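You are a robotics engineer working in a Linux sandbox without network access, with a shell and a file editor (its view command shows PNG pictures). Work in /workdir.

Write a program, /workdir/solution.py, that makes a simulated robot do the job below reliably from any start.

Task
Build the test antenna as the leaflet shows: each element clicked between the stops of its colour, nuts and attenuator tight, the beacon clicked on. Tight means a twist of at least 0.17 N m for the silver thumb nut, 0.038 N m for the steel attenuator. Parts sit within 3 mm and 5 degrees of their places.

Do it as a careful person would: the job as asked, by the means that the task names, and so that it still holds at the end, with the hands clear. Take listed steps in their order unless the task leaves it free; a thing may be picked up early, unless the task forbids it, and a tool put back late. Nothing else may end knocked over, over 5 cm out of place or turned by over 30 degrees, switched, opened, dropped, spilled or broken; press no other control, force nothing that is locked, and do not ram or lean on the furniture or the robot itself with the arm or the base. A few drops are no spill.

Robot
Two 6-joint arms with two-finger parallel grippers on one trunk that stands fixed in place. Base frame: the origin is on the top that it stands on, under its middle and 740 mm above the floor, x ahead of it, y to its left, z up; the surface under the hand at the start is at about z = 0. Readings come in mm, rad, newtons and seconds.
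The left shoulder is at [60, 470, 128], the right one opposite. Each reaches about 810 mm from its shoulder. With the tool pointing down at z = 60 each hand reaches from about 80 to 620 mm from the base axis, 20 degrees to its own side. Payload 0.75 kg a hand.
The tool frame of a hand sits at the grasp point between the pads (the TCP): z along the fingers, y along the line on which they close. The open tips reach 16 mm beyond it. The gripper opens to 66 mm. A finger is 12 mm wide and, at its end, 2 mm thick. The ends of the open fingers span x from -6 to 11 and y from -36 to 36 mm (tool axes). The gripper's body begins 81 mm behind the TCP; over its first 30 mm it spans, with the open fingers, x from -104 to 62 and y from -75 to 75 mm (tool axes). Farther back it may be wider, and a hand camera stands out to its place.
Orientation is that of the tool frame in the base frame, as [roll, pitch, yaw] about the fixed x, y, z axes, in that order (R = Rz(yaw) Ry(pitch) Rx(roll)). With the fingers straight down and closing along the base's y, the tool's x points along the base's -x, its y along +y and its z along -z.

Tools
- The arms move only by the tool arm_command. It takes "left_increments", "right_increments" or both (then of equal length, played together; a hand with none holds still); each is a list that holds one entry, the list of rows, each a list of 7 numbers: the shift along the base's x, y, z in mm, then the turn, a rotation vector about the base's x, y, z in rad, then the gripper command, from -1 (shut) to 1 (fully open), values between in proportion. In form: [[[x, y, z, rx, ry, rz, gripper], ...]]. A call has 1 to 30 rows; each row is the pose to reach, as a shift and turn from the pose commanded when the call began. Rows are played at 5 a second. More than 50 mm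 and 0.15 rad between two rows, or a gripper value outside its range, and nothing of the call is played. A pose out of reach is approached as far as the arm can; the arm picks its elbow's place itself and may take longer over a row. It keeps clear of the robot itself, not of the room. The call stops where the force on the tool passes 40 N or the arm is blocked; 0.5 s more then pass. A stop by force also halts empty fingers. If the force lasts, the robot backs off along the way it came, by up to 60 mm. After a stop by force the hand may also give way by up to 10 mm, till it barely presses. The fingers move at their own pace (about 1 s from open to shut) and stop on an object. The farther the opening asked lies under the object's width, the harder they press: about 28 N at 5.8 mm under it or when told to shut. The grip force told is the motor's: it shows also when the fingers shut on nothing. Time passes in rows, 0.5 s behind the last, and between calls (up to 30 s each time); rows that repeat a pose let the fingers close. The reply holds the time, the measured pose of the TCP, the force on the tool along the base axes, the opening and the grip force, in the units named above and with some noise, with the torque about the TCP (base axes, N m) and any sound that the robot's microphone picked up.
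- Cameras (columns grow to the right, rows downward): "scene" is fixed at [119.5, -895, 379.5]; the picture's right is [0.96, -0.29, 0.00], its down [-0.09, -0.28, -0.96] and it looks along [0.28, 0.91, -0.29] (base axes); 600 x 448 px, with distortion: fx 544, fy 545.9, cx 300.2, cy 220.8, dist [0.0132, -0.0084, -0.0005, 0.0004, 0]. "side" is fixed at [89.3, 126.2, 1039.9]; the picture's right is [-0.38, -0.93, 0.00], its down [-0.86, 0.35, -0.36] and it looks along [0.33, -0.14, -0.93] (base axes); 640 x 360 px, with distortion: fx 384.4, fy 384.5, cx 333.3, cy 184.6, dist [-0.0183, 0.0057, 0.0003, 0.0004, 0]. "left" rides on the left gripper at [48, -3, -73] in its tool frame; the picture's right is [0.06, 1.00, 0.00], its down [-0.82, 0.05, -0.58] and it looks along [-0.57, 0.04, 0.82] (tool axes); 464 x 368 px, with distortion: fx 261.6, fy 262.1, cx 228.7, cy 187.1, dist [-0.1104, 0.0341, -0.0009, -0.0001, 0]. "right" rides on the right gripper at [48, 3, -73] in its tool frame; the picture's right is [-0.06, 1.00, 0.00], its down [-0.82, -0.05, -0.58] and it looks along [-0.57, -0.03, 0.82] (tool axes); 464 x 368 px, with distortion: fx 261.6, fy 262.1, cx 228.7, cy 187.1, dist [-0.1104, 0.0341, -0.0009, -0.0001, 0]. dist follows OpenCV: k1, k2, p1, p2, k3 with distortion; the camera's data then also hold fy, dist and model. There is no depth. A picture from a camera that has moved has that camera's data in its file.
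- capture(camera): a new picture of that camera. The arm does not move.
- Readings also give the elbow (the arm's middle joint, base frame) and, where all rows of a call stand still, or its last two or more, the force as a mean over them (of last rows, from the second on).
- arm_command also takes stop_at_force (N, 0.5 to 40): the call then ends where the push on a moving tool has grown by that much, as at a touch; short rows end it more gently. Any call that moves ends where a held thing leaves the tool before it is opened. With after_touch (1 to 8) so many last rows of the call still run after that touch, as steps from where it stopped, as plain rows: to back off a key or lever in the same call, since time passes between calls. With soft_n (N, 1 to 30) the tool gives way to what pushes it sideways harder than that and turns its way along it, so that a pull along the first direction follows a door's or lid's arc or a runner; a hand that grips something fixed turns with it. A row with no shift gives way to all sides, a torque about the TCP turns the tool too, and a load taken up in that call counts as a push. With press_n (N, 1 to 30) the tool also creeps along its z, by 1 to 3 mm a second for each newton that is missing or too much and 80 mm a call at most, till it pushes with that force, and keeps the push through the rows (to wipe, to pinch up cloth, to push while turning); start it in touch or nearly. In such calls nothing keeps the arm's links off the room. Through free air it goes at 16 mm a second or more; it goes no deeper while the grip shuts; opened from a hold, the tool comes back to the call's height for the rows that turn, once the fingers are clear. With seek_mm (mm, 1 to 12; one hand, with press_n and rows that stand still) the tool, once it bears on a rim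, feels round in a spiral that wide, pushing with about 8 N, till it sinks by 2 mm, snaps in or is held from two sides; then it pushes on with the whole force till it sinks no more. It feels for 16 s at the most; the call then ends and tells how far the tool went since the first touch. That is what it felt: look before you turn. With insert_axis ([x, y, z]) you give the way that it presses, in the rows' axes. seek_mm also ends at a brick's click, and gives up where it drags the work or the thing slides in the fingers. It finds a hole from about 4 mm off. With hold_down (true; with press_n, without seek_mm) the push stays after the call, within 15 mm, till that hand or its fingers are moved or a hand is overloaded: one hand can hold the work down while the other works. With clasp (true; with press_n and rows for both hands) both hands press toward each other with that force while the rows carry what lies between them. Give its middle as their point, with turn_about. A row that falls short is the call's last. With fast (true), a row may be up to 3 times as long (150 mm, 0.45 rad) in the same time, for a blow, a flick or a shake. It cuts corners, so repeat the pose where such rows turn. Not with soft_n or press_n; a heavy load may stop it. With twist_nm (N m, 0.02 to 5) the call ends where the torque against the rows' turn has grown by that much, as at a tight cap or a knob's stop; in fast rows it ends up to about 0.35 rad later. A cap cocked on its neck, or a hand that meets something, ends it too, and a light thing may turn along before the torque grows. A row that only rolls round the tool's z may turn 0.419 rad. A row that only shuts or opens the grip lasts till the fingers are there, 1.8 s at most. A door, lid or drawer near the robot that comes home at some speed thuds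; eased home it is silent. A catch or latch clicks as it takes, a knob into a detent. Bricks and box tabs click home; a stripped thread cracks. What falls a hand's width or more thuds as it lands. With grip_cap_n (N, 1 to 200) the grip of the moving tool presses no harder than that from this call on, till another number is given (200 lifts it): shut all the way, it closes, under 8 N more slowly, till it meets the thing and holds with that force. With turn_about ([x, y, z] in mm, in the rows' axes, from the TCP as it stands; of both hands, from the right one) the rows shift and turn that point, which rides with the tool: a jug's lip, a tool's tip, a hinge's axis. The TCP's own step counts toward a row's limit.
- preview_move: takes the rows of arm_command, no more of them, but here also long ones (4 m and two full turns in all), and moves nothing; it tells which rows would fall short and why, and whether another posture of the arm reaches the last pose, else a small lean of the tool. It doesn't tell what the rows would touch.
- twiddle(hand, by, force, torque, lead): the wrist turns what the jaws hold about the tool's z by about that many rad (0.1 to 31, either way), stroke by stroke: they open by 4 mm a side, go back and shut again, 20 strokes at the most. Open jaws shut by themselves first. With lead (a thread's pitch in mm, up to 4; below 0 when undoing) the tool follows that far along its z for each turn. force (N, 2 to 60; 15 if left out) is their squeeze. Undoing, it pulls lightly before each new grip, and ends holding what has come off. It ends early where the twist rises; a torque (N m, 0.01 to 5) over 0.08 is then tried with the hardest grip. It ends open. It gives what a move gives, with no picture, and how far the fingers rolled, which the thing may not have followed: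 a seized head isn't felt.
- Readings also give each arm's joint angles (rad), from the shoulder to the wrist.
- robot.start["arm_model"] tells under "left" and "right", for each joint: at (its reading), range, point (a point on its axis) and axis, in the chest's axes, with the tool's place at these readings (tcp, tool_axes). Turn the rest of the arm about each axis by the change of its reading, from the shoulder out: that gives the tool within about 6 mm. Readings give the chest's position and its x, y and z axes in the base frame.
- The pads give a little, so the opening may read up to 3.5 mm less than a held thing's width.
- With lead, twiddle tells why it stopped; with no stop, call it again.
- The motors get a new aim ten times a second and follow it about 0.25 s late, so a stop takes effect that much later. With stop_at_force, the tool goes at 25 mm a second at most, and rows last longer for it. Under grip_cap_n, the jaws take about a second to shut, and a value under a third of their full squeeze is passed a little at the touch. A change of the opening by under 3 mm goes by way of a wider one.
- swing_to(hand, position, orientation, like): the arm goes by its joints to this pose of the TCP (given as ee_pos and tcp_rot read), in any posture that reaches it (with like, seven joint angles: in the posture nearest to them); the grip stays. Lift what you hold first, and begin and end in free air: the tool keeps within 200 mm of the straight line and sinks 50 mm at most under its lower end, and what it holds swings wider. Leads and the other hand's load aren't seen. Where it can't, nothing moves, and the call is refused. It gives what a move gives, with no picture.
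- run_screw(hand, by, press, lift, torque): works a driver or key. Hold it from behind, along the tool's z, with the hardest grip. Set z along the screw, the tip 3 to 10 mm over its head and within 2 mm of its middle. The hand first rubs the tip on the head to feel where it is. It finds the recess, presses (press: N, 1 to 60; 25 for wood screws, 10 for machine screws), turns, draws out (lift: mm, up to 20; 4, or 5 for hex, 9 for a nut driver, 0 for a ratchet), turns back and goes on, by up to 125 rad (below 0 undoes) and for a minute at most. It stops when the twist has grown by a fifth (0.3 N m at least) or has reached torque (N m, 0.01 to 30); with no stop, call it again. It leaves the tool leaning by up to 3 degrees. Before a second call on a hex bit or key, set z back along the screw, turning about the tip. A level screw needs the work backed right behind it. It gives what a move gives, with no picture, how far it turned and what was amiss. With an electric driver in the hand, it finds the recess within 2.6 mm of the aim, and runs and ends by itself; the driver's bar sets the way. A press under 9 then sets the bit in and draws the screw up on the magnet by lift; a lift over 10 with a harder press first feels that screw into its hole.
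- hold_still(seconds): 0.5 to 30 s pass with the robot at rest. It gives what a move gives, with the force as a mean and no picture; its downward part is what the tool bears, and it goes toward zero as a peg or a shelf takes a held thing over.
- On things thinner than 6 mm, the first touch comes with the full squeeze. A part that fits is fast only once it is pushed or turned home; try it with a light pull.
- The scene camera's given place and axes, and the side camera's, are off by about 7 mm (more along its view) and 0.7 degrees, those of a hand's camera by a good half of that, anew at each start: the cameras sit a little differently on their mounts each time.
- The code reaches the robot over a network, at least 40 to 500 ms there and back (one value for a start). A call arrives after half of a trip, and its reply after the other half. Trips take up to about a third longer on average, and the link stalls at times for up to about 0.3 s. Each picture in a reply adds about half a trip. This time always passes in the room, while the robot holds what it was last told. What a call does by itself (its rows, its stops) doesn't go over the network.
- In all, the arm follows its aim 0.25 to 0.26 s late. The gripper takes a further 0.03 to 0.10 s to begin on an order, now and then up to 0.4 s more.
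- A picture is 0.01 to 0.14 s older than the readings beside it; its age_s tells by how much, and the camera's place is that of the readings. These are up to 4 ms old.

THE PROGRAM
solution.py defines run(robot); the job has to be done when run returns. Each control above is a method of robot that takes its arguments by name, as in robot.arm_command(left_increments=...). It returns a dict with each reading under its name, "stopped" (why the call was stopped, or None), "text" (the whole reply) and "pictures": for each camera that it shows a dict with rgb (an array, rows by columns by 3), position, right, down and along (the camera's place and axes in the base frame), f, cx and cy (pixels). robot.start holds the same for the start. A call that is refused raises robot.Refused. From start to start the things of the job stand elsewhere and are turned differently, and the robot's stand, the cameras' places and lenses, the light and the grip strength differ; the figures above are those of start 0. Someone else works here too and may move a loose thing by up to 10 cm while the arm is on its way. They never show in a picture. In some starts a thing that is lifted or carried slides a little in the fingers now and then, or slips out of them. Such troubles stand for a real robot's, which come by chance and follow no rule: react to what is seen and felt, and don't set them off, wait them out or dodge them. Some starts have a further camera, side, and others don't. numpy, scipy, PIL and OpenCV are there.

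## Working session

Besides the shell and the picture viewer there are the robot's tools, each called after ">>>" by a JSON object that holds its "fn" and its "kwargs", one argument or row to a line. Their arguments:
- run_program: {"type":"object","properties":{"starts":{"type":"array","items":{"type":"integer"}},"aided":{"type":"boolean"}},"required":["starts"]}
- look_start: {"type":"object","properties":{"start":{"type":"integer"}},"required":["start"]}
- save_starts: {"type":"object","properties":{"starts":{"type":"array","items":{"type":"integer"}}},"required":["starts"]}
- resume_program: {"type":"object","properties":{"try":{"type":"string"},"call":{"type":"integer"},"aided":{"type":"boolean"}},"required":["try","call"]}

Start 0 reads:
time_s: 0.0
left_ee_pos: [328.8, 131.8, 221.6]
left_tcp_rot: [3.133, -0.007, -3.141]
left_contact_force: [0.0, -0.4, -0.7]
left_moment: [-0.02, 0.03, 0.0]
left_finger_gap: 66.1
left_grasp_force: 0.0
left_joint angles: [0.901, 0.262, 0.0, 1.246, 0.0, 1.646, 0.899]
left_elbow: [143.8, 365.0, 402.6]
right_ee_pos: [330.0, -128.0, 221.3]
right_tcp_rot: [-3.131, -0.009, 3.142]
right_contact_force: [0.8, 0.0, -0.4]
right_moment: [-0.01, -0.03, 0.01]
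right_finger_gap: 65.9
right_grasp_force: 0.1
right_joint angles: [0.902, 0.276, 0.0, 1.227, 0.0, 1.653, 0.902]
right_elbow: [145.5, -358.6, 400.8]
chest position: [0.0, -0.1, 128.0]
chest axes: [[1.0, 0.0, 0.0], [0.0, 1.0, 0.0], [0.0, 0.0, 1.0]]
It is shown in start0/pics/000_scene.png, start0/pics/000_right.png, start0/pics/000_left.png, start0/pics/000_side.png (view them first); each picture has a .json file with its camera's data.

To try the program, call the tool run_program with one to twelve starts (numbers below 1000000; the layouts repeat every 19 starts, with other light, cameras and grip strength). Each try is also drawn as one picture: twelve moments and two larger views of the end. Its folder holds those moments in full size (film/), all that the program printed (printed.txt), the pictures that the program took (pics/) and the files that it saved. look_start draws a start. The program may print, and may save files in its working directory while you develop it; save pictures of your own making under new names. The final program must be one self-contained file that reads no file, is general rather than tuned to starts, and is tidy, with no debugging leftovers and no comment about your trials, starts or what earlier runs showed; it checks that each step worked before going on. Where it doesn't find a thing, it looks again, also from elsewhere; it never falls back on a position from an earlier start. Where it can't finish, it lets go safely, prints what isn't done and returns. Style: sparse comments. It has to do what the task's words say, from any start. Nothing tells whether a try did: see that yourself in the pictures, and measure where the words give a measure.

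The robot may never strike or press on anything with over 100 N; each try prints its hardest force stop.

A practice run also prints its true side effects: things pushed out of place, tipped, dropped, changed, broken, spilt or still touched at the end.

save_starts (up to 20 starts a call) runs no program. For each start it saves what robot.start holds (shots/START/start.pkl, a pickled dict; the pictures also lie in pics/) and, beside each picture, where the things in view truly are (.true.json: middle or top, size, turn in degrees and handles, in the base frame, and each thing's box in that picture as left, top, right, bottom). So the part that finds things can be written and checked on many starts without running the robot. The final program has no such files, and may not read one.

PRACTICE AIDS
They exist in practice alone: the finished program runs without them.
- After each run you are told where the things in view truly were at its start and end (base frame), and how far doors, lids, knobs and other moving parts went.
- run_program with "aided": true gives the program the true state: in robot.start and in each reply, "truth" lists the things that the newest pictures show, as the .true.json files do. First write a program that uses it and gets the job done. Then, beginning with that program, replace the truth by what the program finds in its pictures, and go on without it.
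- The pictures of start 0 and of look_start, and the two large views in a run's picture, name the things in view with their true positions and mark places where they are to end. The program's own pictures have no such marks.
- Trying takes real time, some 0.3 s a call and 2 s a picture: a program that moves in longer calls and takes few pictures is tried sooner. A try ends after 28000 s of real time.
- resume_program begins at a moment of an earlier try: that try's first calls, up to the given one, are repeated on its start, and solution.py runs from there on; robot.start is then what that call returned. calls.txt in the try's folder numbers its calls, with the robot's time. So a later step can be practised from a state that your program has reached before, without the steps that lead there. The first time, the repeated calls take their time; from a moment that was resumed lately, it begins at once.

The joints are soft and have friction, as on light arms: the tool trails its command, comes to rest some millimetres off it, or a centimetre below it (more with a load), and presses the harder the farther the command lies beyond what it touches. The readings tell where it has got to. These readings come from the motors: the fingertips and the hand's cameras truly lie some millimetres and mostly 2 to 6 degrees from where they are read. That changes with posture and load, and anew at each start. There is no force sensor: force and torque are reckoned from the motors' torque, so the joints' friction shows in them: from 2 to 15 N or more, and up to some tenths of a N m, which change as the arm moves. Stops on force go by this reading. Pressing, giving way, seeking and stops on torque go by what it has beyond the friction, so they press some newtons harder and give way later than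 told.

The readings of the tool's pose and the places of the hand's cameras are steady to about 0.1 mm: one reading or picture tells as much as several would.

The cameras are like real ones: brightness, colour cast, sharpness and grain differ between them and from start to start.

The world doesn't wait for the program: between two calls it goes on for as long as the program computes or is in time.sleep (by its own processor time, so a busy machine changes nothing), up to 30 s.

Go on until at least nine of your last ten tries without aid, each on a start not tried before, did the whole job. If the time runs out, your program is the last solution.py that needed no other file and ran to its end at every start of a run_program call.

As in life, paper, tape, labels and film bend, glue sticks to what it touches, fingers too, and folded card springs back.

```bash
cd /workdir; ls -laR . | head -60; for f in start0/pics/*.json; do echo $f; cat $f; echo; done; nproc; free -g; python3 --version
```

```text
.:
total 16
drwxr-xr-x  4 agent agent 4096 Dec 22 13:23 .
drwxr-xr-x 22 root  root  4096 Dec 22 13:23 ..
drwxr-xr-x  2 agent agent 4096 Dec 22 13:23 pics
drwxr-xr-x  3 agent agent 4096 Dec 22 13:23 start0

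./pics:
total 8
drwxr-xr-x 2 agent agent 4096 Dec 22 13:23 .
drwxr-xr-x 4 agent agent 4096 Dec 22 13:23 ..

./start0:
total 12
drwxr-xr-x 3 agent agent 4096 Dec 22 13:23 .
drwxr-xr-x 4 agent agent 4096 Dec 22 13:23 ..
drwxr-xr-x 2 agent agent 4096 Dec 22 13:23 pics

./start0/pics:
total 1144
drwxr-xr-x 2 agent agent   4096 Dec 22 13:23 .
drwxr-xr-x 3 agent agent   4096 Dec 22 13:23 ..
-rw-r--r-- 1 agent agent    275 Jan  1  1970 000_left.json
-rw-r--r-- 1 agent agent 225867 Jan  1  1970 000_left.png
-rw-r--r-- 1 agent agent    275 Jan  1  1970 000_right.json
-rw-r--r-- 1 agent agent 218217 Jan  1  1970 000_right.png
-rw-r--r-- 1 agent agent    271 Jan  1  1970 000_scene.json
-rw-r--r-- 1 agent agent 366374 Jan  1  1970 000_scene.png
-rw-r--r-- 1 agent agent    273 Jan  1  1970 000_side.json
-rw-r--r-- 1 agent agent 326723 Jan  1  1970 000_side.png
start0/pics/000_left.json
{"position": [280.8, 129.4, 294.2], "right": [-0.0599, 0.9981, 0.0108], "down": [0.8205, 0.0431, 0.5701], "along": [0.5685, 0.0431, -0.8215], "f": 261.6, "cx": 228.7, "cy": 187.1, "fy": 262.1, "dist": [-0.1104, 0.0341, -0.0009, -0.0001, 0], "model": "radial", "age_s": 0.029}
start0/pics/000_right.json
{"position": [282.8, -123.1, 293.9], "right": [0.06, 0.9982, -0.0096], "down": [0.8212, -0.0438, 0.5689], "along": [0.5675, -0.042, -0.8223], "f": 261.6, "cx": 228.7, "cy": 187.1, "fy": 262.1, "dist": [-0.1104, 0.0341, -0.0009, -0.0001, 0], "model": "radial", "age_s": 0.033}
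start0/pics/000_scene.json
{"position": [119.5, -895.0, 379.5], "right": [0.9555, -0.2949, 0.0], "down": [-0.0861, -0.279, -0.9564], "along": [0.282, 0.9139, -0.292], "f": 544.0, "cx": 300.2, "cy": 220.8, "fy": 545.9, "dist": [0.0132, -0.0084, -0.0005, 0.0004, 0], "model": "radial", "age_s": 0.08}
start0/pics/000_side.json
{"position": [89.3, 126.2, 1039.9], "right": [-0.379, -0.9254, 0.0], "down": [-0.8627, 0.3533, -0.3618], "along": [0.3348, -0.1371, -0.9323], "f": 384.4, "cx": 333.3, "cy": 184.6, "fy": 384.5, "dist": [-0.0183, 0.0057, 0.0003, 0.0004, 0], "model": "radial", "age_s": 0.051}
2
               total        used        free      shared  buff/cache   available
Mem:               3           0           3           0           0           3
Swap:              0           0           0
Python 3.13.15
```

View /workdir/start0/pics/000_scene.png

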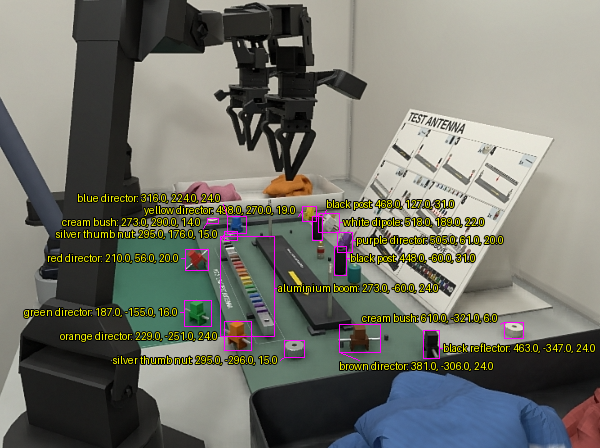

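View /workdir/start0/pics/000_right.png

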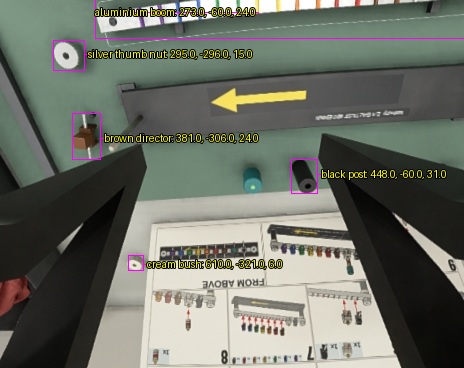

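View /workdir/start0/pics/000_left.png

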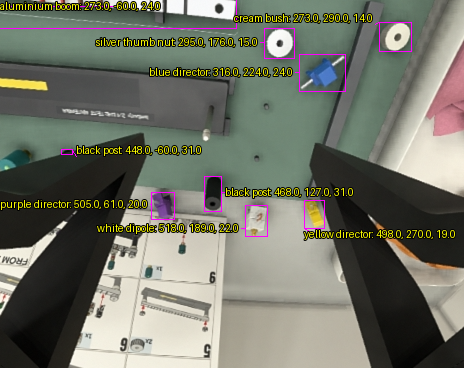

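View /workdir/start0/pics/000_side.png

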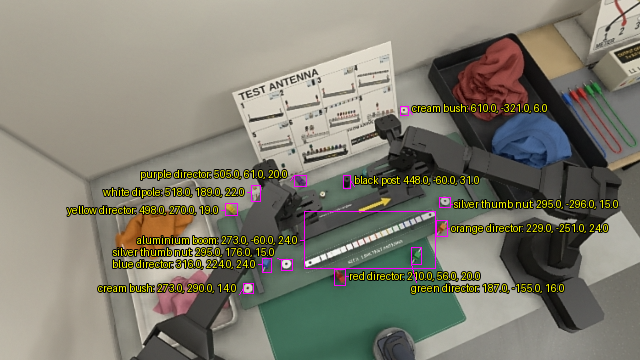

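>>> {"fn": "save_starts", "kwargs": {
  "starts": [0,1,2,3,4,5,6,7,8,9,10,11,12,13,14,15,16,17,18]
}}

```text
shots/0: start.pkl, pics/000_scene.true.json, pics/000_right.true.json, pics/000_left.true.json, pics/000_side.true.json
shots/1: start.pkl, pics/000_scene.true.json, pics/000_right.true.json, pics/000_left.true.json, pics/000_side.true.json
shots/2: start.pkl, pics/000_scene.true.json, pics/000_right.true.json, pics/000_left.true.json, pics/000_side.true.json
shots/3: start.pkl, pics/000_scene.true.json, pics/000_right.true.json, pics/000_left.true.json, pics/000_side.true.json
shots/4: start.pkl, pics/000_scene.true.json, pics/000_right.true.json, pics/000_left.true.json, pics/000_side.true.json
shots/5: start.pkl, pics/000_scene.true.json, pics/000_right.true.json, pics/000_left.true.json, pics/000_side.true.json
shots/6: start.pkl, pics/000_scene.true.json, pics/000_right.true.json, pics/000_left.true.json, pics/000_side.true.json
shots/7: start.pkl, pics/000_scene.true.json, pics/000_right.true.json, pics/000_left.true.json, pics/000_side.true.json
shots/8: start.pkl, pics/000_scene.true.json, pics/000_right.true.json, pics/000_left.true.json, pics/000_side.true.json
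shots/9: start.pkl, pics/000_scene.true.json, pics/000_right.true.json, pics/000_left.true.json, pics/000_side.true.json
shots/10: start.pkl, pics/000_scene.true.json, pics/000_right.true.json, pics/000_left.true.json, pics/000_side.true.json
shots/11: start.pkl, pics/000_scene.true.json, pics/000_right.true.json, pics/000_left.true.json, pics/000_side.true.json
shots/12: start.pkl, pics/000_scene.true.json, pics/000_right.true.json, pics/000_left.true.json, pics/000_side.true.json
shots/13: start.pkl, pics/000_scene.true.json, pics/000_right.true.json, pics/000_left.true.json, pics/000_side.true.json
shots/14: start.pkl, pics/000_scene.true.json, pics/000_right.true.json, pics/000_left.true.json, pics/000_side.true.json
shots/15: start.pkl, pics/000_scene.true.json, pics/000_right.true.json, pics/000_left.true.json, pics/000_side.true.json
shots/16: start.pkl, pics/000_scene.true.json, pics/000_right.true.json, pics/000_left.true.json, pics/000_side.true.json
shots/17: start.pkl, pics/000_scene.true.json, pics/000_right.true.json, pics/000_left.true.json, pics/000_side.true.json
shots/18: start.pkl, pics/000_scene.true.json, pics/000_right.true.json, pics/000_left.true.json, pics/000_side.true.json
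```

>>> {"fn": "look_start", "kwargs": {
  "start": 1
}}

```text
time_s: 0.0
left_ee_pos: [312.5, 278.8, 333.0]
left_tcp_rot: [3.135, -0.009, 3.14]
left_contact_force: [0.7, 0.2, -0.1]
left_moment: [-0.01, -0.03, 0.0]
left_finger_gap: 65.8
left_grasp_force: 0.0
left_joint angles: [0.648, -0.077, 0.0, 1.304, 0.0, 1.925, 0.646]
left_elbow: [89.7, 447.9, 431.7]
right_ee_pos: [352.9, -33.7, 219.0]
right_tcp_rot: [-3.129, -0.009, -3.14]
right_contact_force: [1.8, 2.9, 1.1]
right_moment: [-0.07, 0.04, -0.01]
right_finger_gap: 66.1
right_grasp_force: 0.0
right_joint angles: [0.979, 0.782, 0.0, 0.377, 0.0, 1.998, 0.977]
right_elbow: [200.3, -260.0, 300.5]
chest position: [0.0, -0.1, 127.8]
chest axes: [[1.0, 0.0, 0.0], [0.0, 1.0, 0.0], [0.0, 0.0, 1.0]]
pictures: runs/002_start1/pics/000_scene.png, runs/002_start1/pics/000_right.png, runs/002_start1/pics/000_left.png, runs/002_start1/pics/000_side.png
```

```bash
cd /workdir; ls shots/0/pics; cat shots/0/pics/000_side.true.json; echo; python3 -c "
import pickle
d=pickle.load(open('shots/0/start.pkl','rb'))
for k,v in d.items():
    if k=='pictures':
        for c,p in v.items(): print(c,{kk:(vv if kk!='rgb' else vv.shape) for kk,vv in p.items()})
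    else: print(k,repr(v))
"; pip list 2>/dev/null
```

```text
000_left.json
000_left.png
000_left.true.json
000_right.json
000_right.png
000_right.true.json
000_scene.json
000_scene.png
000_scene.true.json
000_side.json
000_side.png
000_side.true.json
{"time_s": 0.0, "things": [{"name": "aluminium boom", "centre": [273.0, -60.0, 24.0], "size": [380.0, 15.0, 19.0], "yaw": -90.0, "tilt": 0, "foot_top_z": [15.0, 34.0], "box": [304, 211, 435, 268]}, {"name": "black post", "centre": [468.0, 127.0, 31.0], "size": [20.0, 20.0, 46.0], "yaw": 162.0, "tilt": 0, "foot_top_z": [8.0, 54.0]}, {"name": "cream bush", "centre": [273.0, 290.0, 14.0], "size": [24.0, 24.0, 12.0], "yaw": 176.0, "tilt": 0, "foot_top_z": [8.0, 20.0], "box": [243, 283, 253, 293]}, {"name": "black post", "centre": [448.0, -60.0, 31.0], "size": [20.0, 20.0, 46.0], "yaw": -137.0, "tilt": 0, "foot_top_z": [8.0, 54.0], "box": [343, 175, 350, 188]}, {"name": "cream bush", "centre": [610.0, -321.0, 6.0], "size": [24.0, 24.0, 12.0], "yaw": 44.0, "tilt": 0, "foot_top_z": [0.0, 12.0], "box": [400, 106, 408, 115]}, {"name": "silver thumb nut", "centre": [295.0, 176.0, 15.0], "size": [25.0, 25.0, 14.0], "yaw": -90.0, "tilt": 0, "foot_top_z": [8.0, 22.0], "box": [281, 259, 292, 270]}, {"name": "silver thumb nut", "centre": [295.0, -296.0, 15.0], "size": [25.0, 25.0, 14.0], "yaw": -90.0, "tilt": 0, "foot_top_z": [8.0, 22.0], "box": [439, 197, 450, 207]}, {"name": "black reflector", "centre": [463.0, -347.0, 24.0], "size": [14.0, 68.0, 32.0], "yaw": -14.0, "tilt": 0, "foot_top_z": [8.0, 40.0]}, {"name": "white dipole", "centre": [518.0, 189.0, 22.0], "size": [22.0, 62.0, 39.0], "yaw": 84.0, "tilt": 38, "foot_top_z": [-12.0, 57.0], "box": [251, 185, 260, 201]}, {"name": "brown director", "centre": [381.0, -306.0, 24.0], "size":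 [14.0, 55.0, 32.0], "yaw": -103.0, "tilt": 0, "foot_top_z": [8.0, 40.0]}, {"name": "red director", "centre": [210.0, 56.0, 20.0], "size": [14.0, 54.0, 32.0], "yaw": -79.0, "tilt": 35, "foot_top_z": [-9.0, 48.0], "box": [334, 269, 345, 285]}, {"name": "orange director", "centre": [229.0, -251.0, 24.0], "size": [14.0, 53.0, 32.0], "yaw": -150.0, "tilt": 0, "foot_top_z": [8.0, 40.0], "box": [436, 220, 447, 236]}, {"name": "yellow director", "centre": [498.0, 270.0, 19.0], "size": [14.0, 52.0, 32.0], "yaw": -57.0, "tilt": 22, "foot_top_z": [-5.0, 44.0], "box": [225, 203, 237, 215]}, {"name": "green director", "centre": [187.0, -155.0, 16.0], "size": [14.0, 51.0, 32.0], "yaw": -145.0, "tilt": 0, "foot_top_z": [0.0, 32.0], "box": [411, 247, 421, 264]}, {"name": "blue director", "centre": [316.0, 224.0, 24.0], "size": [14.0, 50.0, 32.0], "yaw": -134.0, "tilt": 0, "foot_top_z": [8.0, 40.0], "box": [262, 258, 271, 272]}, {"name": "purple director", "centre": [505.0, 61.0, 20.0], "size": [14.0, 49.0, 32.0], "yaw": -57.0, "tilt": 40, "foot_top_z": [-8.0, 48.0], "box": [294, 175, 306, 186]}]}
stopped None
text 'time_s: 0.0\nleft_ee_pos: [328.8, 131.8, 221.6]\nleft_tcp_rot: [3.133, -0.007, -3.141]\nleft_contact_force: [0.0, -0.4, -0.7]\nleft_moment: [-0.02, 0.03, 0.0]\nleft_finger_gap: 66.1\nleft_grasp_force: 0.0\nleft_joint angles: [0.901, 0.262, 0.0, 1.246, 0.0, 1.646, 0.899]\nleft_elbow: [143.8, 365.0, 402.6]\nright_ee_pos: [330.0, -128.0, 221.3]\nright_tcp_rot: [-3.131, -0.009, 3.142]\nright_contact_force: [0.8, 0.0, -0.4]\nright_moment: [-0.01, -0.03, 0.01]\nright_finger_gap: 65.9\nright_grasp_force: 0.1\nright_joint angles: [0.902, 0.276, 0.0, 1.227, 0.0, 1.653, 0.902]\nright_elbow: [145.5, -358.6, 400.8]\nchest position: [0.0, -0.1, 128.0]\nchest axes: [[1.0, 0.0, 0.0], [0.0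, 1.0, 0.0], [0.0, 0.0, 1.0]]'
time_s 0.0
left_ee_pos [328.8, 131.8, 221.6]
left_tcp_rot [3.133, -0.007, -3.141]
left_contact_force [0.0, -0.4, -0.7]
left_moment [-0.02, 0.03, 0.0]
left_finger_gap 66.1
left_grasp_force 0.0
left_joint angles [0.901, 0.262, 0.0, 1.246, 0.0, 1.646, 0.899]
left_elbow [143.8, 365.0, 402.6]
right_ee_pos [330.0, -128.0, 221.3]
right_tcp_rot [-3.131, -0.009, 3.142]
right_contact_force [0.8, 0.0, -0.4]
right_moment [-0.01, -0.03, 0.01]
right_finger_gap 65.9
right_grasp_force 0.1
right_joint angles [0.902, 0.276, 0.0, 1.227, 0.0, 1.653, 0.902]
right_elbow [145.5, -358.6, 400.8]
chest position [0.0, -0.1, 128.0]
chest axes [[1.0, 0.0, 0.0], [0.0, 1.0, 0.0], [0.0, 0.0, 1.0]]
scene {'position': array([ 119.5, -895. ,  379.5]), 'right': array([ 0.9555, -0.2949,  0.    ]), 'down': array([-0.0861, -0.279 , -0.9564]), 'along': array([ 0.282 ,  0.9139, -0.292 ]), 'f': 544.0, 'cx': 300.2, 'cy': 220.8, 'fy': 545.9, 'dist': array([ 0.0132, -0.0084, -0.0005,  0.0004,  0.    ]), 'model': 'radial', 'age_s': 0.08, 'rgb': (448, 600, 3)}
right {'position': array([ 282.8, -123.1,  293.9]), 'right': array([ 0.06  ,  0.9982, -0.0096]), 'down': array([ 0.8212, -0.0438,  0.5689]), 'along': array([ 0.5675, -0.042 , -0.8223]), 'f': 261.6, 'cx': 228.7, 'cy': 187.1, 'fy': 262.1, 'dist': array([-1.104e-01,  3.410e-02, -9.000e-04, -1.000e-04,  0.000e+00]), 'model': 'radial', 'age_s': 0.033, 'rgb': (368, 464, 3)}
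left {'position': array([280.8, 129.4, 294.2]), 'right': array([-0.0599,  0.9981,  0.0108]), 'down': array([0.8205, 0.0431, 0.5701]), 'along': array([ 0.5685,  0.0431, -0.8215]), 'f': 261.6, 'cx': 228.7, 'cy': 187.1, 'fy': 262.1, 'dist': array([-1.104e-01,  3.410e-02, -9.000e-04, -1.000e-04,  0.000e+00]), 'model': 'radial', 'age_s': 0.029, 'rgb': (368, 464, 3)}
side {'position': array([  89.3,  126.2, 1039.9]), 'right': array([-0.379 , -0.9254,  0.    ]), 'down': array([-0.8627,  0.3533, -0.3618]), 'along': array([ 0.3348, -0.1371, -0.9323]), 'f': 384.4, 'cx': 333.3, 'cy': 184.6, 'fy': 384.5, 'dist': array([-0.0183,  0.0057,  0.0003,  0.0004,  0.    ]), 'model': 'radial', 'age_s': 0.051, 'rgb': (360, 640, 3)}
arm_model {'left': {'at': [0.89972, 0.26162, 0.0, 1.24617, 0.0, 1.64585, 0.89937], 'range': [[-3.05433, 3.05433], [-1.81514, 1.22173], [0.0, 0.0], [0.03491, 3.10669], [-3.05433, 3.05433], [-1.8326, 2.19911], [-3.05433, 3.05433]], 'point': [[60.0, 470.0, -48.0], [60.0, 470.0, 0.0], [60.0, 470.0, 0.0], [144.0, 364.2, 274.4], [268.1, 207.9, 287.0], [330.2, 129.7, 293.4], [329.4, 130.7, 188.6]], 'axis': [[0.0, 0.0, -1.0], [0.7832, 0.6218, 0.0], [0.0, 0.0, 0.0], [0.7832, 0.6218, 0.0], [-0.6206, 0.7816, -0.0631], [0.7832, 0.6218, 0.0], [0.0074, -0.0094, 0.9999]], 'slides': [False, False, False, False, False, False, False], 'tcp': [328.8, 131.6, 93.6], 'tool_axes': [[-1.0, -0.0004, 0.0066], [-0.0003, 1.0, 0.0094], [-0.0066, 0.0094, -0.9999]]}, 'right': {'at': [0.90268, 0.27646, 0.0, 1.22627, 0.00035, 1.65248, 0.90164], 'range': [[-3.05433, 3.05433], [-1.81514, 1.22173], [0.0, 0.0], [0.03491, 3.10669], [-3.05433, 3.05433], [-1.8326, 2.19911], [-3.05433, 3.05433]], 'point': [[60.0, -470.0, -48.0], [60.0, -470.0, 0.0], [60.0, -470.0, 0.0], [146.2, -360.8, 272.4], [269.8, -204.1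, 286.0], [331.6, -125.8, 292.8], [330.7, -126.9, 188.1]], 'axis': [[0.0, 0.0, 1.0], [-0.785, 0.6194, 0.0], [0.0, 0.0, 0.0], [-0.785, 0.6194, 0.0], [0.618, 0.7832, 0.0681], [-0.7851, 0.6194, 0.0004], [-0.0087, -0.0104, -0.9999]], 'slides': [False, False, False, False, False, False, False], 'tcp': [329.9, -127.9, 93.1], 'tool_axes': [[-1.0, -0.0003, 0.0079], [-0.0003, 0.9999, -0.0104], [-0.0079, -0.0104, -0.9999]]}}
```

View /workdir/runs/002_start1/pics/000_scene.png

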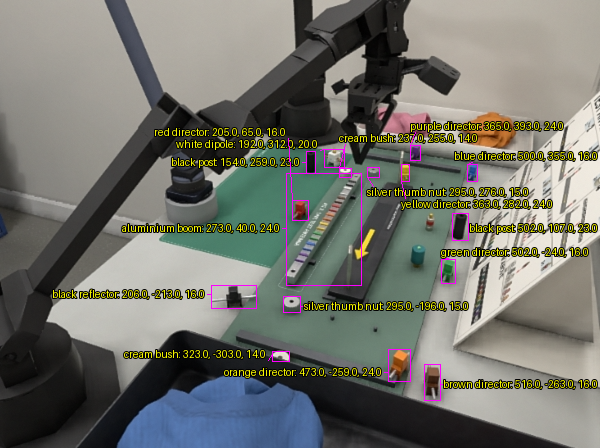

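View /workdir/runs/002_start1/pics/000_right.png

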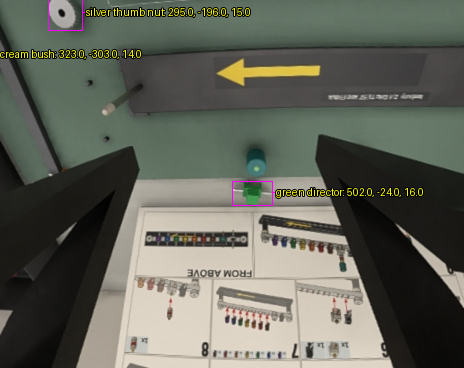

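View /workdir/runs/002_start1/pics/000_left.png

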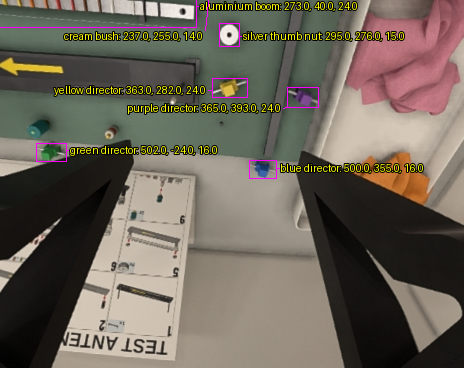

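View /workdir/runs/002_start1/pics/000_side.png

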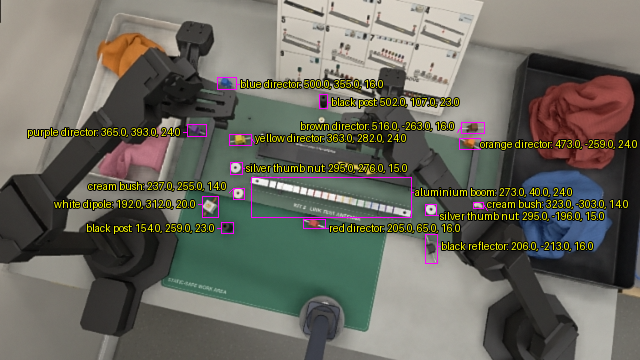

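```bash
cd /workdir; cat > tab.py <<'E'
import json,glob,pickle,sys
for s in range(19):
    T={}
    for f in glob.glob(f'shots/{s}/pics/*.true.json'):
        j=json.load(open(f))
        for t in j['things']:
            T[(t['name'],tuple(t['centre']))]=t
    d=pickle.load(open(f'shots/{s}/start.pkl','rb'))
    print('==',s,len(T),d['left_ee_pos'],d['right_ee_pos'],[ (c,p['position'].tolist(),p['rgb'].shape[:2]) for c,p in d['pictures'].items() if c in('scene','side')], d['pictures']['left']['f'],d['pictures']['left']['rgb'].shape, d['arm_model']['left']['point'][1], d['chest position'])
    print('  ','; '.join(f"{k[0].split()[0][:3]}{k[0].split()[-1][:3]} {int(k[1][0])},{int(k[1][1])},{int(k[1][2])}"+(f" y{int(t['yaw'])}" if 'oom' in k[0] else '')+(f" T{t['tilt']}" if t['tilt'] else '') for k,t in sorted(T.items())))
E
python3 tab.py; python3 -c "
import numpy,scipy,cv2,PIL;print(numpy.__version__,scipy.__version__,cv2.__version__,PIL.__version__)"; python3 -c "import torch" ; python3 -c "import sklearn"; python3 -c "import matplotlib"; which gcc g++ cc; ls /usr/local/lib/python3*/site-packages
```

```text
== 0 16 [328.8, 131.8, 221.6] [330.0, -128.0, 221.3] [('scene', [119.5, -895.0, 379.5], (448, 600)), ('side', [89.3, 126.2, 1039.9], (360, 640))] 261.6 (368, 464, 3) [60.0, 470.0, 0.0] [0.0, -0.1, 128.0]
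   aluboo 273,-60,24 y-90; blapos 448,-60,31; blapos 468,127,31; blaref 463,-347,24; bludir 316,224,24; brodir 381,-306,24; crebus 273,290,14; crebus 610,-321,6; gredir 187,-155,16; oradir 229,-251,24; purdir 505,61,20 T40; reddir 210,56,20 T35; silnut 295,-296,15; silnut 295,176,15; whidip 518,189,22 T38; yeldir 498,270,19 T22
== 1 16 [312.5, 278.8, 333.0] [352.9, -33.7, 219.0] [('scene', [530.7, -745.9, 544.5], (448, 600)), ('side', [94.0, -1.0, 1097.8], (360, 640))] 261.6 (368, 464, 3) [60.0, 470.0, 0.0] [0.0, -0.1, 127.8]
   aluboo 273,40,24 y-90; blapos 154,259,23; blapos 502,107,23; blaref 206,-213,16; bludir 500,355,16; brodir 516,-263,16; crebus 237,255,14; crebus 323,-303,14; gredir 502,-24,16; oradir 473,-259,24; purdir 365,393,24; reddir 205,65,16; silnut 295,-196,15; silnut 295,276,15; whidip 192,312,20; yeldir 363,282,24
== 2 16 [315.6, 161.2, 265.6] [367.0, -201.2, 222.7] [('scene', [-398.7, -1174.2, 499.3], (448, 600)), ('side', [-279.9, -103.8, 1357.4], (360, 640))] 261.6 (368, 464, 3) [60.0, 470.0, 0.0] [0.1, -0.1, 128.3]
   aluboo 273,-110,24 y-90; blapos 168,3,23; blapos 382,-352,31; blaref 434,-460,24; bludir 359,253,24; brodir 499,-278,20 T34; crebus 113,-44,6; crebus 131,-154,6; gredir 236,-424,24; oradir 500,-397,16; purdir 240,126,24; reddir 529,154,16; silnut 295,-346,15; silnut 306,114,15; whidip 196,234,20; yeldir 194,143,16
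== 3 16 [324.5, 141.6, 221.6] [321.7, -149.6, 274.5] [('scene', [188.9, -925.4, 413.1], (448, 600)), ('side', [-2.1, -71.4, 1026.0], (360, 640))] 261.6 (368, 464, 3) [60.0, 470.0, 0.0] [-0.1, -0.0, 127.8]
   aluboo 273,-60,24 y-90; blapos 127,-220,23; blapos 191,93,23; blaref 514,-408,16; bludir 186,179,16; brodir 261,-346,24; crebus 237,-152,14; crebus 678,201,6; gredir 187,-360,16; oradir 452,-208,24; purdir 406,282,24; reddir 482,7,24; silnut 295,176,15; silnut 309,-281,15; whidip 503,210,20; yeldir 247,191,24
== 4 16 [325.9, 139.1, 221.4] [331.3, -126.3, 249.2] [('scene', [353.8, -955.7, 441.8], (448, 600)), ('side', [31.5, -17.8, 1089.7], (360, 640))] 261.6 (368, 464, 3) [60.0, 470.0, 0.0] [0.0, 0.0, 128.0]
   aluboo 273,-60,24 y-90; blapos 161,-41,23; blapos 470,70,31; blaref 503,-344,16; bludir 530,188,16; brodir 339,-360,24; crebus 238,-133,14; crebus 425,176,14; gredir 203,-318,16; oradir 508,-415,16; purdir 212,-15,20 T40; reddir 194,153,7 T90; silnut 295,-296,15; silnut 312,173,15; whidip 508,267,22 T38; yeldir 194,235,16
== 5 16 [316.2, 160.3, 264.6] [347.4, -69.6, 220.1] [('scene', [382.2, -876.7, 482.9], (448, 600)), ('side', [44.4, -166.3, 1071.6], (360, 640))] 261.6 (368, 464, 3) [60.0, 470.0, 0.0] [0.2, 0.1, 128.2]
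   aluboo 273,-10,24 y-90; blapos 466,-300,31; blapos 626,288,23; blaref 177,-287,16; bludir 240,293,24; brodir 389,-351,24; crebus 150,-213,6; crebus 472,168,14; gredir 166,-154,16; oradir 496,-124,16; purdir 182,126,16; reddir 190,338,16; silnut 305,-256,15 T3; silnut 312,144,15; whidip 499,260,20; yeldir 185,208,16
== 6 16 [328.5, 259.1, 263.8] [280.8, -72.3, 270.1] [('scene', [149.7, -896.9, 413.7], (448, 600)), ('side', [100.7, 19.8, 1077.9], (360, 640))] 261.6 (368, 464, 3) [60.0, 470.0, 0.0] [-0.1, 0.0, 127.9]
   aluboo 273,-60,24 y-90; blapos 159,-71,23; blapos 383,188,31; blaref 207,-269,16; bludir 200,82,16; brodir 375,-333,24; crebus 139,-26,6; crebus 490,72,12 T35; gredir 507,-65,7 T90; oradir 184,-320,16; purdir 466,194,24; reddir 258,231,24; silnut 295,-296,15; silnut 295,176,15; whidip 199,240,20; yeldir 501,275,16
== 7 16 [363.6, 207.3, 222.1] [332.9, -122.0, 220.6] [('scene', [159.3, -891.7, 390.4], (448, 600)), ('side', [102.0, -97.7, 1035.3], (360, 640))] 261.6 (368, 464, 3) [60.0, 470.0, 0.0] [-0.1, 0.1, 128.1]
   aluboo 273,-60,24 y-90; blapos 191,-326,23; blapos 478,35,31; blaref 529,-331,16; bludir 349,221,24; brodir 185,-397,16; crebus 165,141,6; crebus 462,-185,14; gredir 421,-317,24; oradir 175,-252,16; purdir 207,289,16; reddir 182,183,7 T90; silnut 280,-282,15; silnut 299,158,15; whidip 418,284,28; yeldir 508,206,16
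== 8 16 [368.7, 273.3, 257.9] [347.8, -68.0, 245.4] [('scene', [389.9, -823.0, 522.6], (448, 600)), ('side', [-152.6, -269.1, 1385.6], (360, 640))] 261.6 (368, 464, 3) [60.0, 470.0, 0.0] [0.1, -0.1, 127.9]
   aluboo 273,40,24 y-90; blapos 235,-238,31; blapos 306,98,31; blaref 404,-218,24; bludir 510,192,7 T90; brodir 530,-286,16; crebus 163,-291,6; crebus 369,400,14; gredir 177,-148,16; oradir 433,-78,24; purdir 413,330,24; reddir 209,141,16; silnut 279,-180,15; silnut 293,292,15; whidip 521,324,20; yeldir 198,191,16
== 9 16 [356.9, 218.6, 222.2] [342.5, -89.9, 220.2] [('scene', [109.8, -809.9, 456.6], (448, 600)), ('side', [317.8, 104.9, 1063.7], (360, 640))] 261.6 (368, 464, 3) [60.0, 470.0, 0.0] [-0.1, 0.0, 128.0]
   aluboo 273,40,24 y-90; blapos 65,266,23; blapos 142,-125,23; blaref 484,-255,24; bludir 176,258,16; brodir 211,-71,20 T34; crebus 179,72,6; crebus 416,-325,14; gredir 445,-139,24; oradir 477,53,24; purdir 240,220,24; reddir 491,230,20 T35; silnut 295,-196,15; silnut 306,122,15; whidip 440,330,28; yeldir 518,342,16
== 10 16 [384.9, 234.2, 221.6] [276.8, -87.3, 276.0] [('scene', [-9.6, -819.5, 480.8], (448, 600)), ('side', [586.4, -19.7, 977.3], (360, 640))] 261.6 (368, 464, 3) [60.0, 470.0, 0.0] [-0.2, -0.1, 128.1]
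   aluboo 215,-14,17 y104 T2; blapos 385,-287,31; blapos 441,66,31; blaref 305,-424,24; bludir 169,236,16; brodir 337,-335,24; crebus 441,-46,14; crebus 476,-277,14; gredir 192,-357,16; oradir 234,-379,24; purdir 513,206,16; reddir 346,199,24; silnut 277,-279,15; silnut 295,176,15; whidip 352,286,28; yeldir 407,260,25
== 11 16 [326.8, 136.9, 221.4] [337.8, -108.3, 258.5] [('scene', [598.4, -900.6, 428.1], (448, 600)), ('side', [-56.7, 3.6, 1417.4], (360, 640))] 261.6 (368, 464, 3) [60.0, 470.0, 0.0] [-0.1, 0.0, 128.0]
   aluboo 225,-52,18 y113 T3; blapos 348,-360,31; blapos 507,-30,15 T76; blaref 431,-201,24; bludir 423,54,24; brodir 531,-409,16; crebus 360,176,14; crebus 567,-337,6; gredir 186,-359,16; oradir 509,-261,7 T90; purdir 238,179,24; reddir 407,225,24; silnut 295,176,15; silnut 315,-249,15; whidip 523,215,20; yeldir 461,294,24
== 12 16 [302.9, 183.8, 255.5] [342.0, -93.3, 220.9] [('scene', [140.0, -902.0, 458.4], (448, 600)), ('side', [69.5, -124.1, 1113.6], (360, 640))] 261.6 (368, 464, 3) [60.0, 470.0, 0.0] [-0.0, -0.0, 128.2]
   aluboo 273,-10,24 y-90; blapos 187,193,9 T90; blapos 440,-307,31; blaref 507,-334,16; bludir 411,248,24; brodir 213,-252,20 T34; crebus 125,-29,6; crebus 151,29,6; gredir 209,-185,16; oradir 496,-201,19 T22; purdir 212,304,16; reddir 395,352,24; silnut 297,237,16 T6; silnut 316,-259,15; whidip 479,177,28; yeldir 528,272,16
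== 13 16 [354.1, 223.0, 222.4] [289.1, -21.7, 220.1] [('scene', [-442.7, -578.0, 363.5], (448, 600)), ('side', [0.5, -169.9, 1071.9], (360, 640))] 261.6 (368, 464, 3) [60.0, 470.0, 0.0] [-0.0, 0.1, 128.1]
   aluboo 273,40,24 y-90; blapos 172,-264,23; blapos 572,295,23; blaref 410,-255,24; bludir 306,324,24; brodir 328,-236,24; crebus 145,-313,6; crebus 547,366,6; gredir 438,-113,24; oradir 549,-211,16; purdir 170,151,16; reddir 226,295,24; silnut 295,-196,15; silnut 311,266,15; whidip 436,201,28; yeldir 289,400,24
== 14 16 [303.8, 183.0, 299.8] [352.1, -41.2, 222.4] [('scene', [246.1, -816.8, 464.7], (448, 600)), ('side', [92.1, 20.0, 1059.6], (360, 640))] 261.6 (368, 464, 3) [60.0, 470.0, 0.0] [0.0, 0.1, 127.9]
   aluboo 273,40,24 y-90; blapos 86,152,23; blapos 234,-91,31; blaref 450,-126,24; bludir 389,287,24; brodir 193,56,16; crebus 183,233,6; crebus 185,-273,6; gredir 348,-242,24; oradir 401,-227,24; purdir 447,176,24; reddir 188,143,16; silnut 283,262,15; silnut 295,-196,15; whidip 553,310,20; yeldir 470,268,24
== 15 16 [353.8, 223.7, 222.2] [343.5, -83.8, 219.5] [('scene', [401.3, -964.1, 402.8], (448, 600)), ('side', [82.7, -2.9, 1100.7], (360, 640))] 261.6 (368, 464, 3) [60.0, 470.0, 0.0] [-0.0, -0.1, 127.9]
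   aluboo 197,-125,14 y80 T7; blapos 291,-159,31; blapos 556,215,23; blaref 529,-403,16; bludir 213,173,19 T22; brodir 254,-362,24; crebus 163,159,6; crebus 493,11,11 T27; gredir 335,-380,25; oradir 466,-237,24; purdir 173,250,16; reddir 505,278,16; silnut 295,-296,15; silnut 295,176,15; whidip 455,260,29; yeldir 468,82,24
== 16 16 [342.8, 88.8, 220.3] [361.7, -209.6, 221.5] [('scene', [-93.6, -819.1, 512.3], (448, 600)), ('side', [455.3, 266.2, 1355.6], (360, 640))] 261.6 (368, 464, 3) [60.0, 470.0, 0.0] [-0.1, -0.2, 127.9]
   aluboo 273,-110,24 y-90; blapos 145,77,23; blapos 306,-259,31; blaref 493,-319,19 T22; bludir 218,34,19 T22; brodir 438,-396,24; crebus 466,175,14; crebus 498,-228,6; gredir 219,-417,19 T22; oradir 235,-268,24; purdir 167,-108,16; reddir 527,234,16; silnut 295,126,15; silnut 304,-327,15; whidip 500,117,22 T38; yeldir 490,33,19 T22
== 17 16 [335.0, 117.1, 267.9] [298.8, -191.0, 298.4] [('scene', [-9.5, -912.2, 477.3], (448, 600)), ('side', [273.5, -580.8, 1353.4], (360, 640))] 261.6 (368, 464, 3) [60.0, 470.0, 0.0] [-0.1, 0.1, 128.1]
   aluboo 273,-110,24 y-90; blapos 116,-3,23; blapos 463,-230,31; blaref 463,-397,24; bludir 343,179,24; brodir 436,-288,24; crebus 231,128,14; crebus 394,-350,14; gredir 526,-449,16; oradir 219,-419,19 T22; purdir 192,-62,16; reddir 473,-36,24; silnut 295,126,15; silnut 305,-340,16 T6; whidip 549,211,20; yeldir 457,40,24
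== 18 16 [275.2, 91.2, 278.5] [326.3, -137.0, 221.9] [('scene', [233.5, -1017.2, 335.0], (448, 600)), ('side', [85.4, -125.6, 1082.0], (360, 640))] 261.6 (368, 464, 3) [60.0, 470.0, 0.0] [0.1, -0.2, 128.0]
   aluboo 188,-63,14 y100 T6; blapos 262,-183,31; blapos 456,-15,31; blaref 182,-330,16; bludir 293,-81,24; brodir 368,-396,24; crebus 281,-255,14; crebus 293,64,14; oradir 239,-334,24; purdir 304,175,24; reddir 534,142,16; silnut 295,-346,15; silnut 295,126,15; steatt 450,-50,25; whidip 438,138,28; yeldir 176,216,16
2.3.5 1.16.1 4.12.0 12.3.0Traceback (most recent call last):
  File "<string>", line 1, in <module>
    import torch
ModuleNotFoundError: No module named 'torch'
Traceback (most recent call last):
  File "<string>", line 1, in <module>
    import sklearn
ModuleNotFoundError: No module named 'sklearn'
Traceback (most recent call last):
  File "<string>", line 1, in <module>
    import matplotlib
ModuleNotFoundError: No module named 'matplotlib'
which: no gcc in (/usr/local/sbin:/usr/local/bin:/usr/sbin:/usr/bin:/sbin:/bin)
which: no g++ in (/usr/local/sbin:/usr/local/bin:/usr/sbin:/usr/bin:/sbin:/bin)
which: no cc in (/usr/local/sbin:/usr/local/bin:/usr/sbin:/usr/bin:/sbin:/bin)
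```

```bash
cd /workdir; mkdir -p v; cat > mont.py <<'E'
import sys,cv2,numpy as np
def mont(ims,out,cols=2,scale=1.0,labels=None):
    ims=[cv2.imread(i) if isinstance(i,str) else i for i in ims]
    ims=[cv2.resize(i,None,fx=scale,fy=scale,interpolation=cv2.INTER_CUBIC if scale>1 else cv2.INTER_AREA) for i in ims]
    h=max(i.shape[0] for i in ims); w=max(i.shape[1] for i in ims)
    rows=(len(ims)+cols-1)//cols
    M=np.zeros((rows*h,cols*w,3),np.uint8)
    for k,i in enumerate(ims):
        r,c=divmod(k,cols); M[r*h:r*h+i.shape[0],c*w:c*w+i.shape[1]]=i
        if labels: cv2.putText(M,str(labels[k]),(c*w+3,r*h+14),0,0.45,(0,255,255),1,cv2.LINE_AA)
    cv2.imwrite(out,M)
if __name__=='__main__':
    out,cols,scale=sys.argv[1],int(sys.argv[2]),float(sys.argv[3])
    fs=sys.argv[4:]
    mont(fs,out,cols,scale,[f.split('/')[-1][:-4] for f in fs])
E
python3 mont.py v/a.png 2 1.4 shots/1/pics/000_scene.png shots/13/pics/000_scene.png shots/18/pics/000_side.png shots/11/pics/000_side.png
```

```text
(no output)
```

View /workdir/v/a.png

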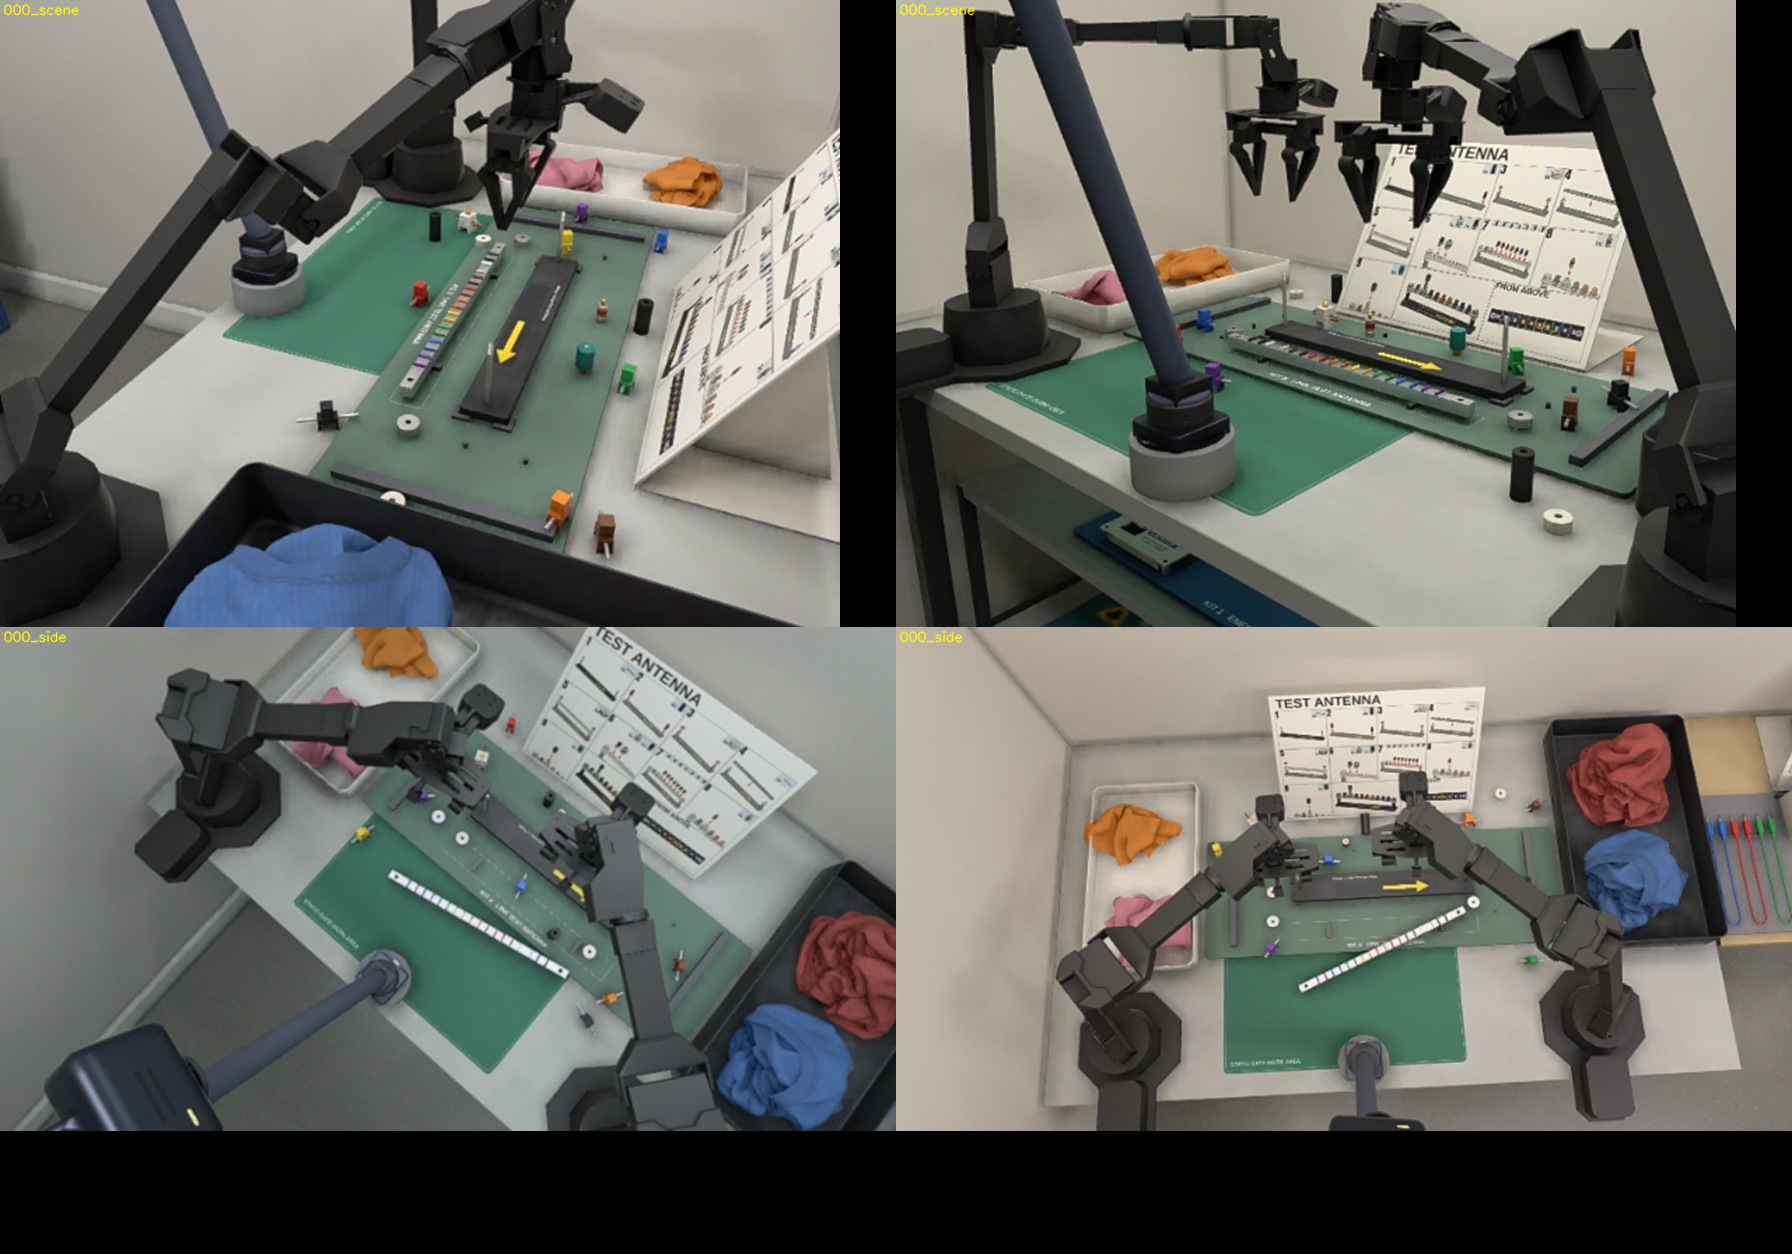

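```bash
cd /workdir; cat > exbase.py <<'E'
import numpy as np, cv2, pickle, os, time
from scipy.spatial.transform import Rotation as Rot
np.set_printoptions(precision=2, suppress=True, linewidth=200)
DOWN=np.diag([-1.,1.,-1.])
def rz(a): return Rot.from_euler('z',a,degrees=True).as_matrix()
def ry(a): return Rot.from_euler('y',a,degrees=True).as_matrix()
def rx(a): return Rot.from_euler('x',a,degrees=True).as_matrix()
class Arm:
    def __init__(s,robot,name):
        s.r=robot; s.n=name; s.read(robot.start); s.cp=s.p.copy(); s.cR=s.R.copy(); s.g=1.0
    def read(s,d):
        s.d=d; n=s.n
        s.p=np.array(d[n+'_ee_pos']); s.R=Rot.from_euler('xyz',d[n+'_tcp_rot']).as_matrix()
        s.f=np.array(d[n+'_contact_force']); s.gap=d[n+'_finger_gap']; s.q=np.array(d[n+'_joint angles'])
    def go(s,p=None,R=None,g=None,step=35,hold=0,**kw):
        p=s.cp if p is None else np.array(p,float); R=s.cR if R is None else R
        if g is not None: s.g=g
        rv=Rot.from_matrix(R@s.cR.T).as_rotvec(); dp=p-s.cp
        n=max(1,int(np.ceil(max(np.linalg.norm(dp)/step,np.linalg.norm(rv)/0.14))))
        while n>0:
            k=min(n,30-hold); 
            rv=Rot.from_matrix(R@s.cR.T).as_rotvec(); dp=p-s.cp
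            rows=[[*(dp*i/n),*(rv*i/n),s.g] for i in list(range(1,k+1))+[k]*hold]
            d=s.r.arm_command(**{s.n+'_increments':[np.array(rows).tolist()]},**kw)
            s.cp=s.cp+dp*k/n; s.cR=Rot.from_rotvec(rv*k/n).as_matrix()@s.cR
            s.read(d); n-=k
            if d['stopped']:
                print('STOP',d['stopped']); s.cp=s.p.copy(); s.cR=s.R.copy(); break
        return d
    def look(s):
        d=s.r.capture(camera=s.n); return d
E
cat exbase.py > solution.py; cat >> solution.py <<'E'
def run(robot):
    print(os.getcwd(), [k for k in dir(robot)])
    R=Arm(robot,'right'); L=Arm(robot,'left')
    d=L.go([250,350,250],DOWN); print(d['text'], d.keys(), d['pictures'].keys())
    for z,x in ((130,480),(200,520),(280,560)):
        for y in (-210,-110,-10,90):
            d=R.go([x,y,z],ry(-25)@DOWN,hold=1)
            print(R.cp,R.p,R.f,d['time_s'])
            d=R.look()
    print(d['text'],d.keys())
E
```

```text
(no output)
```

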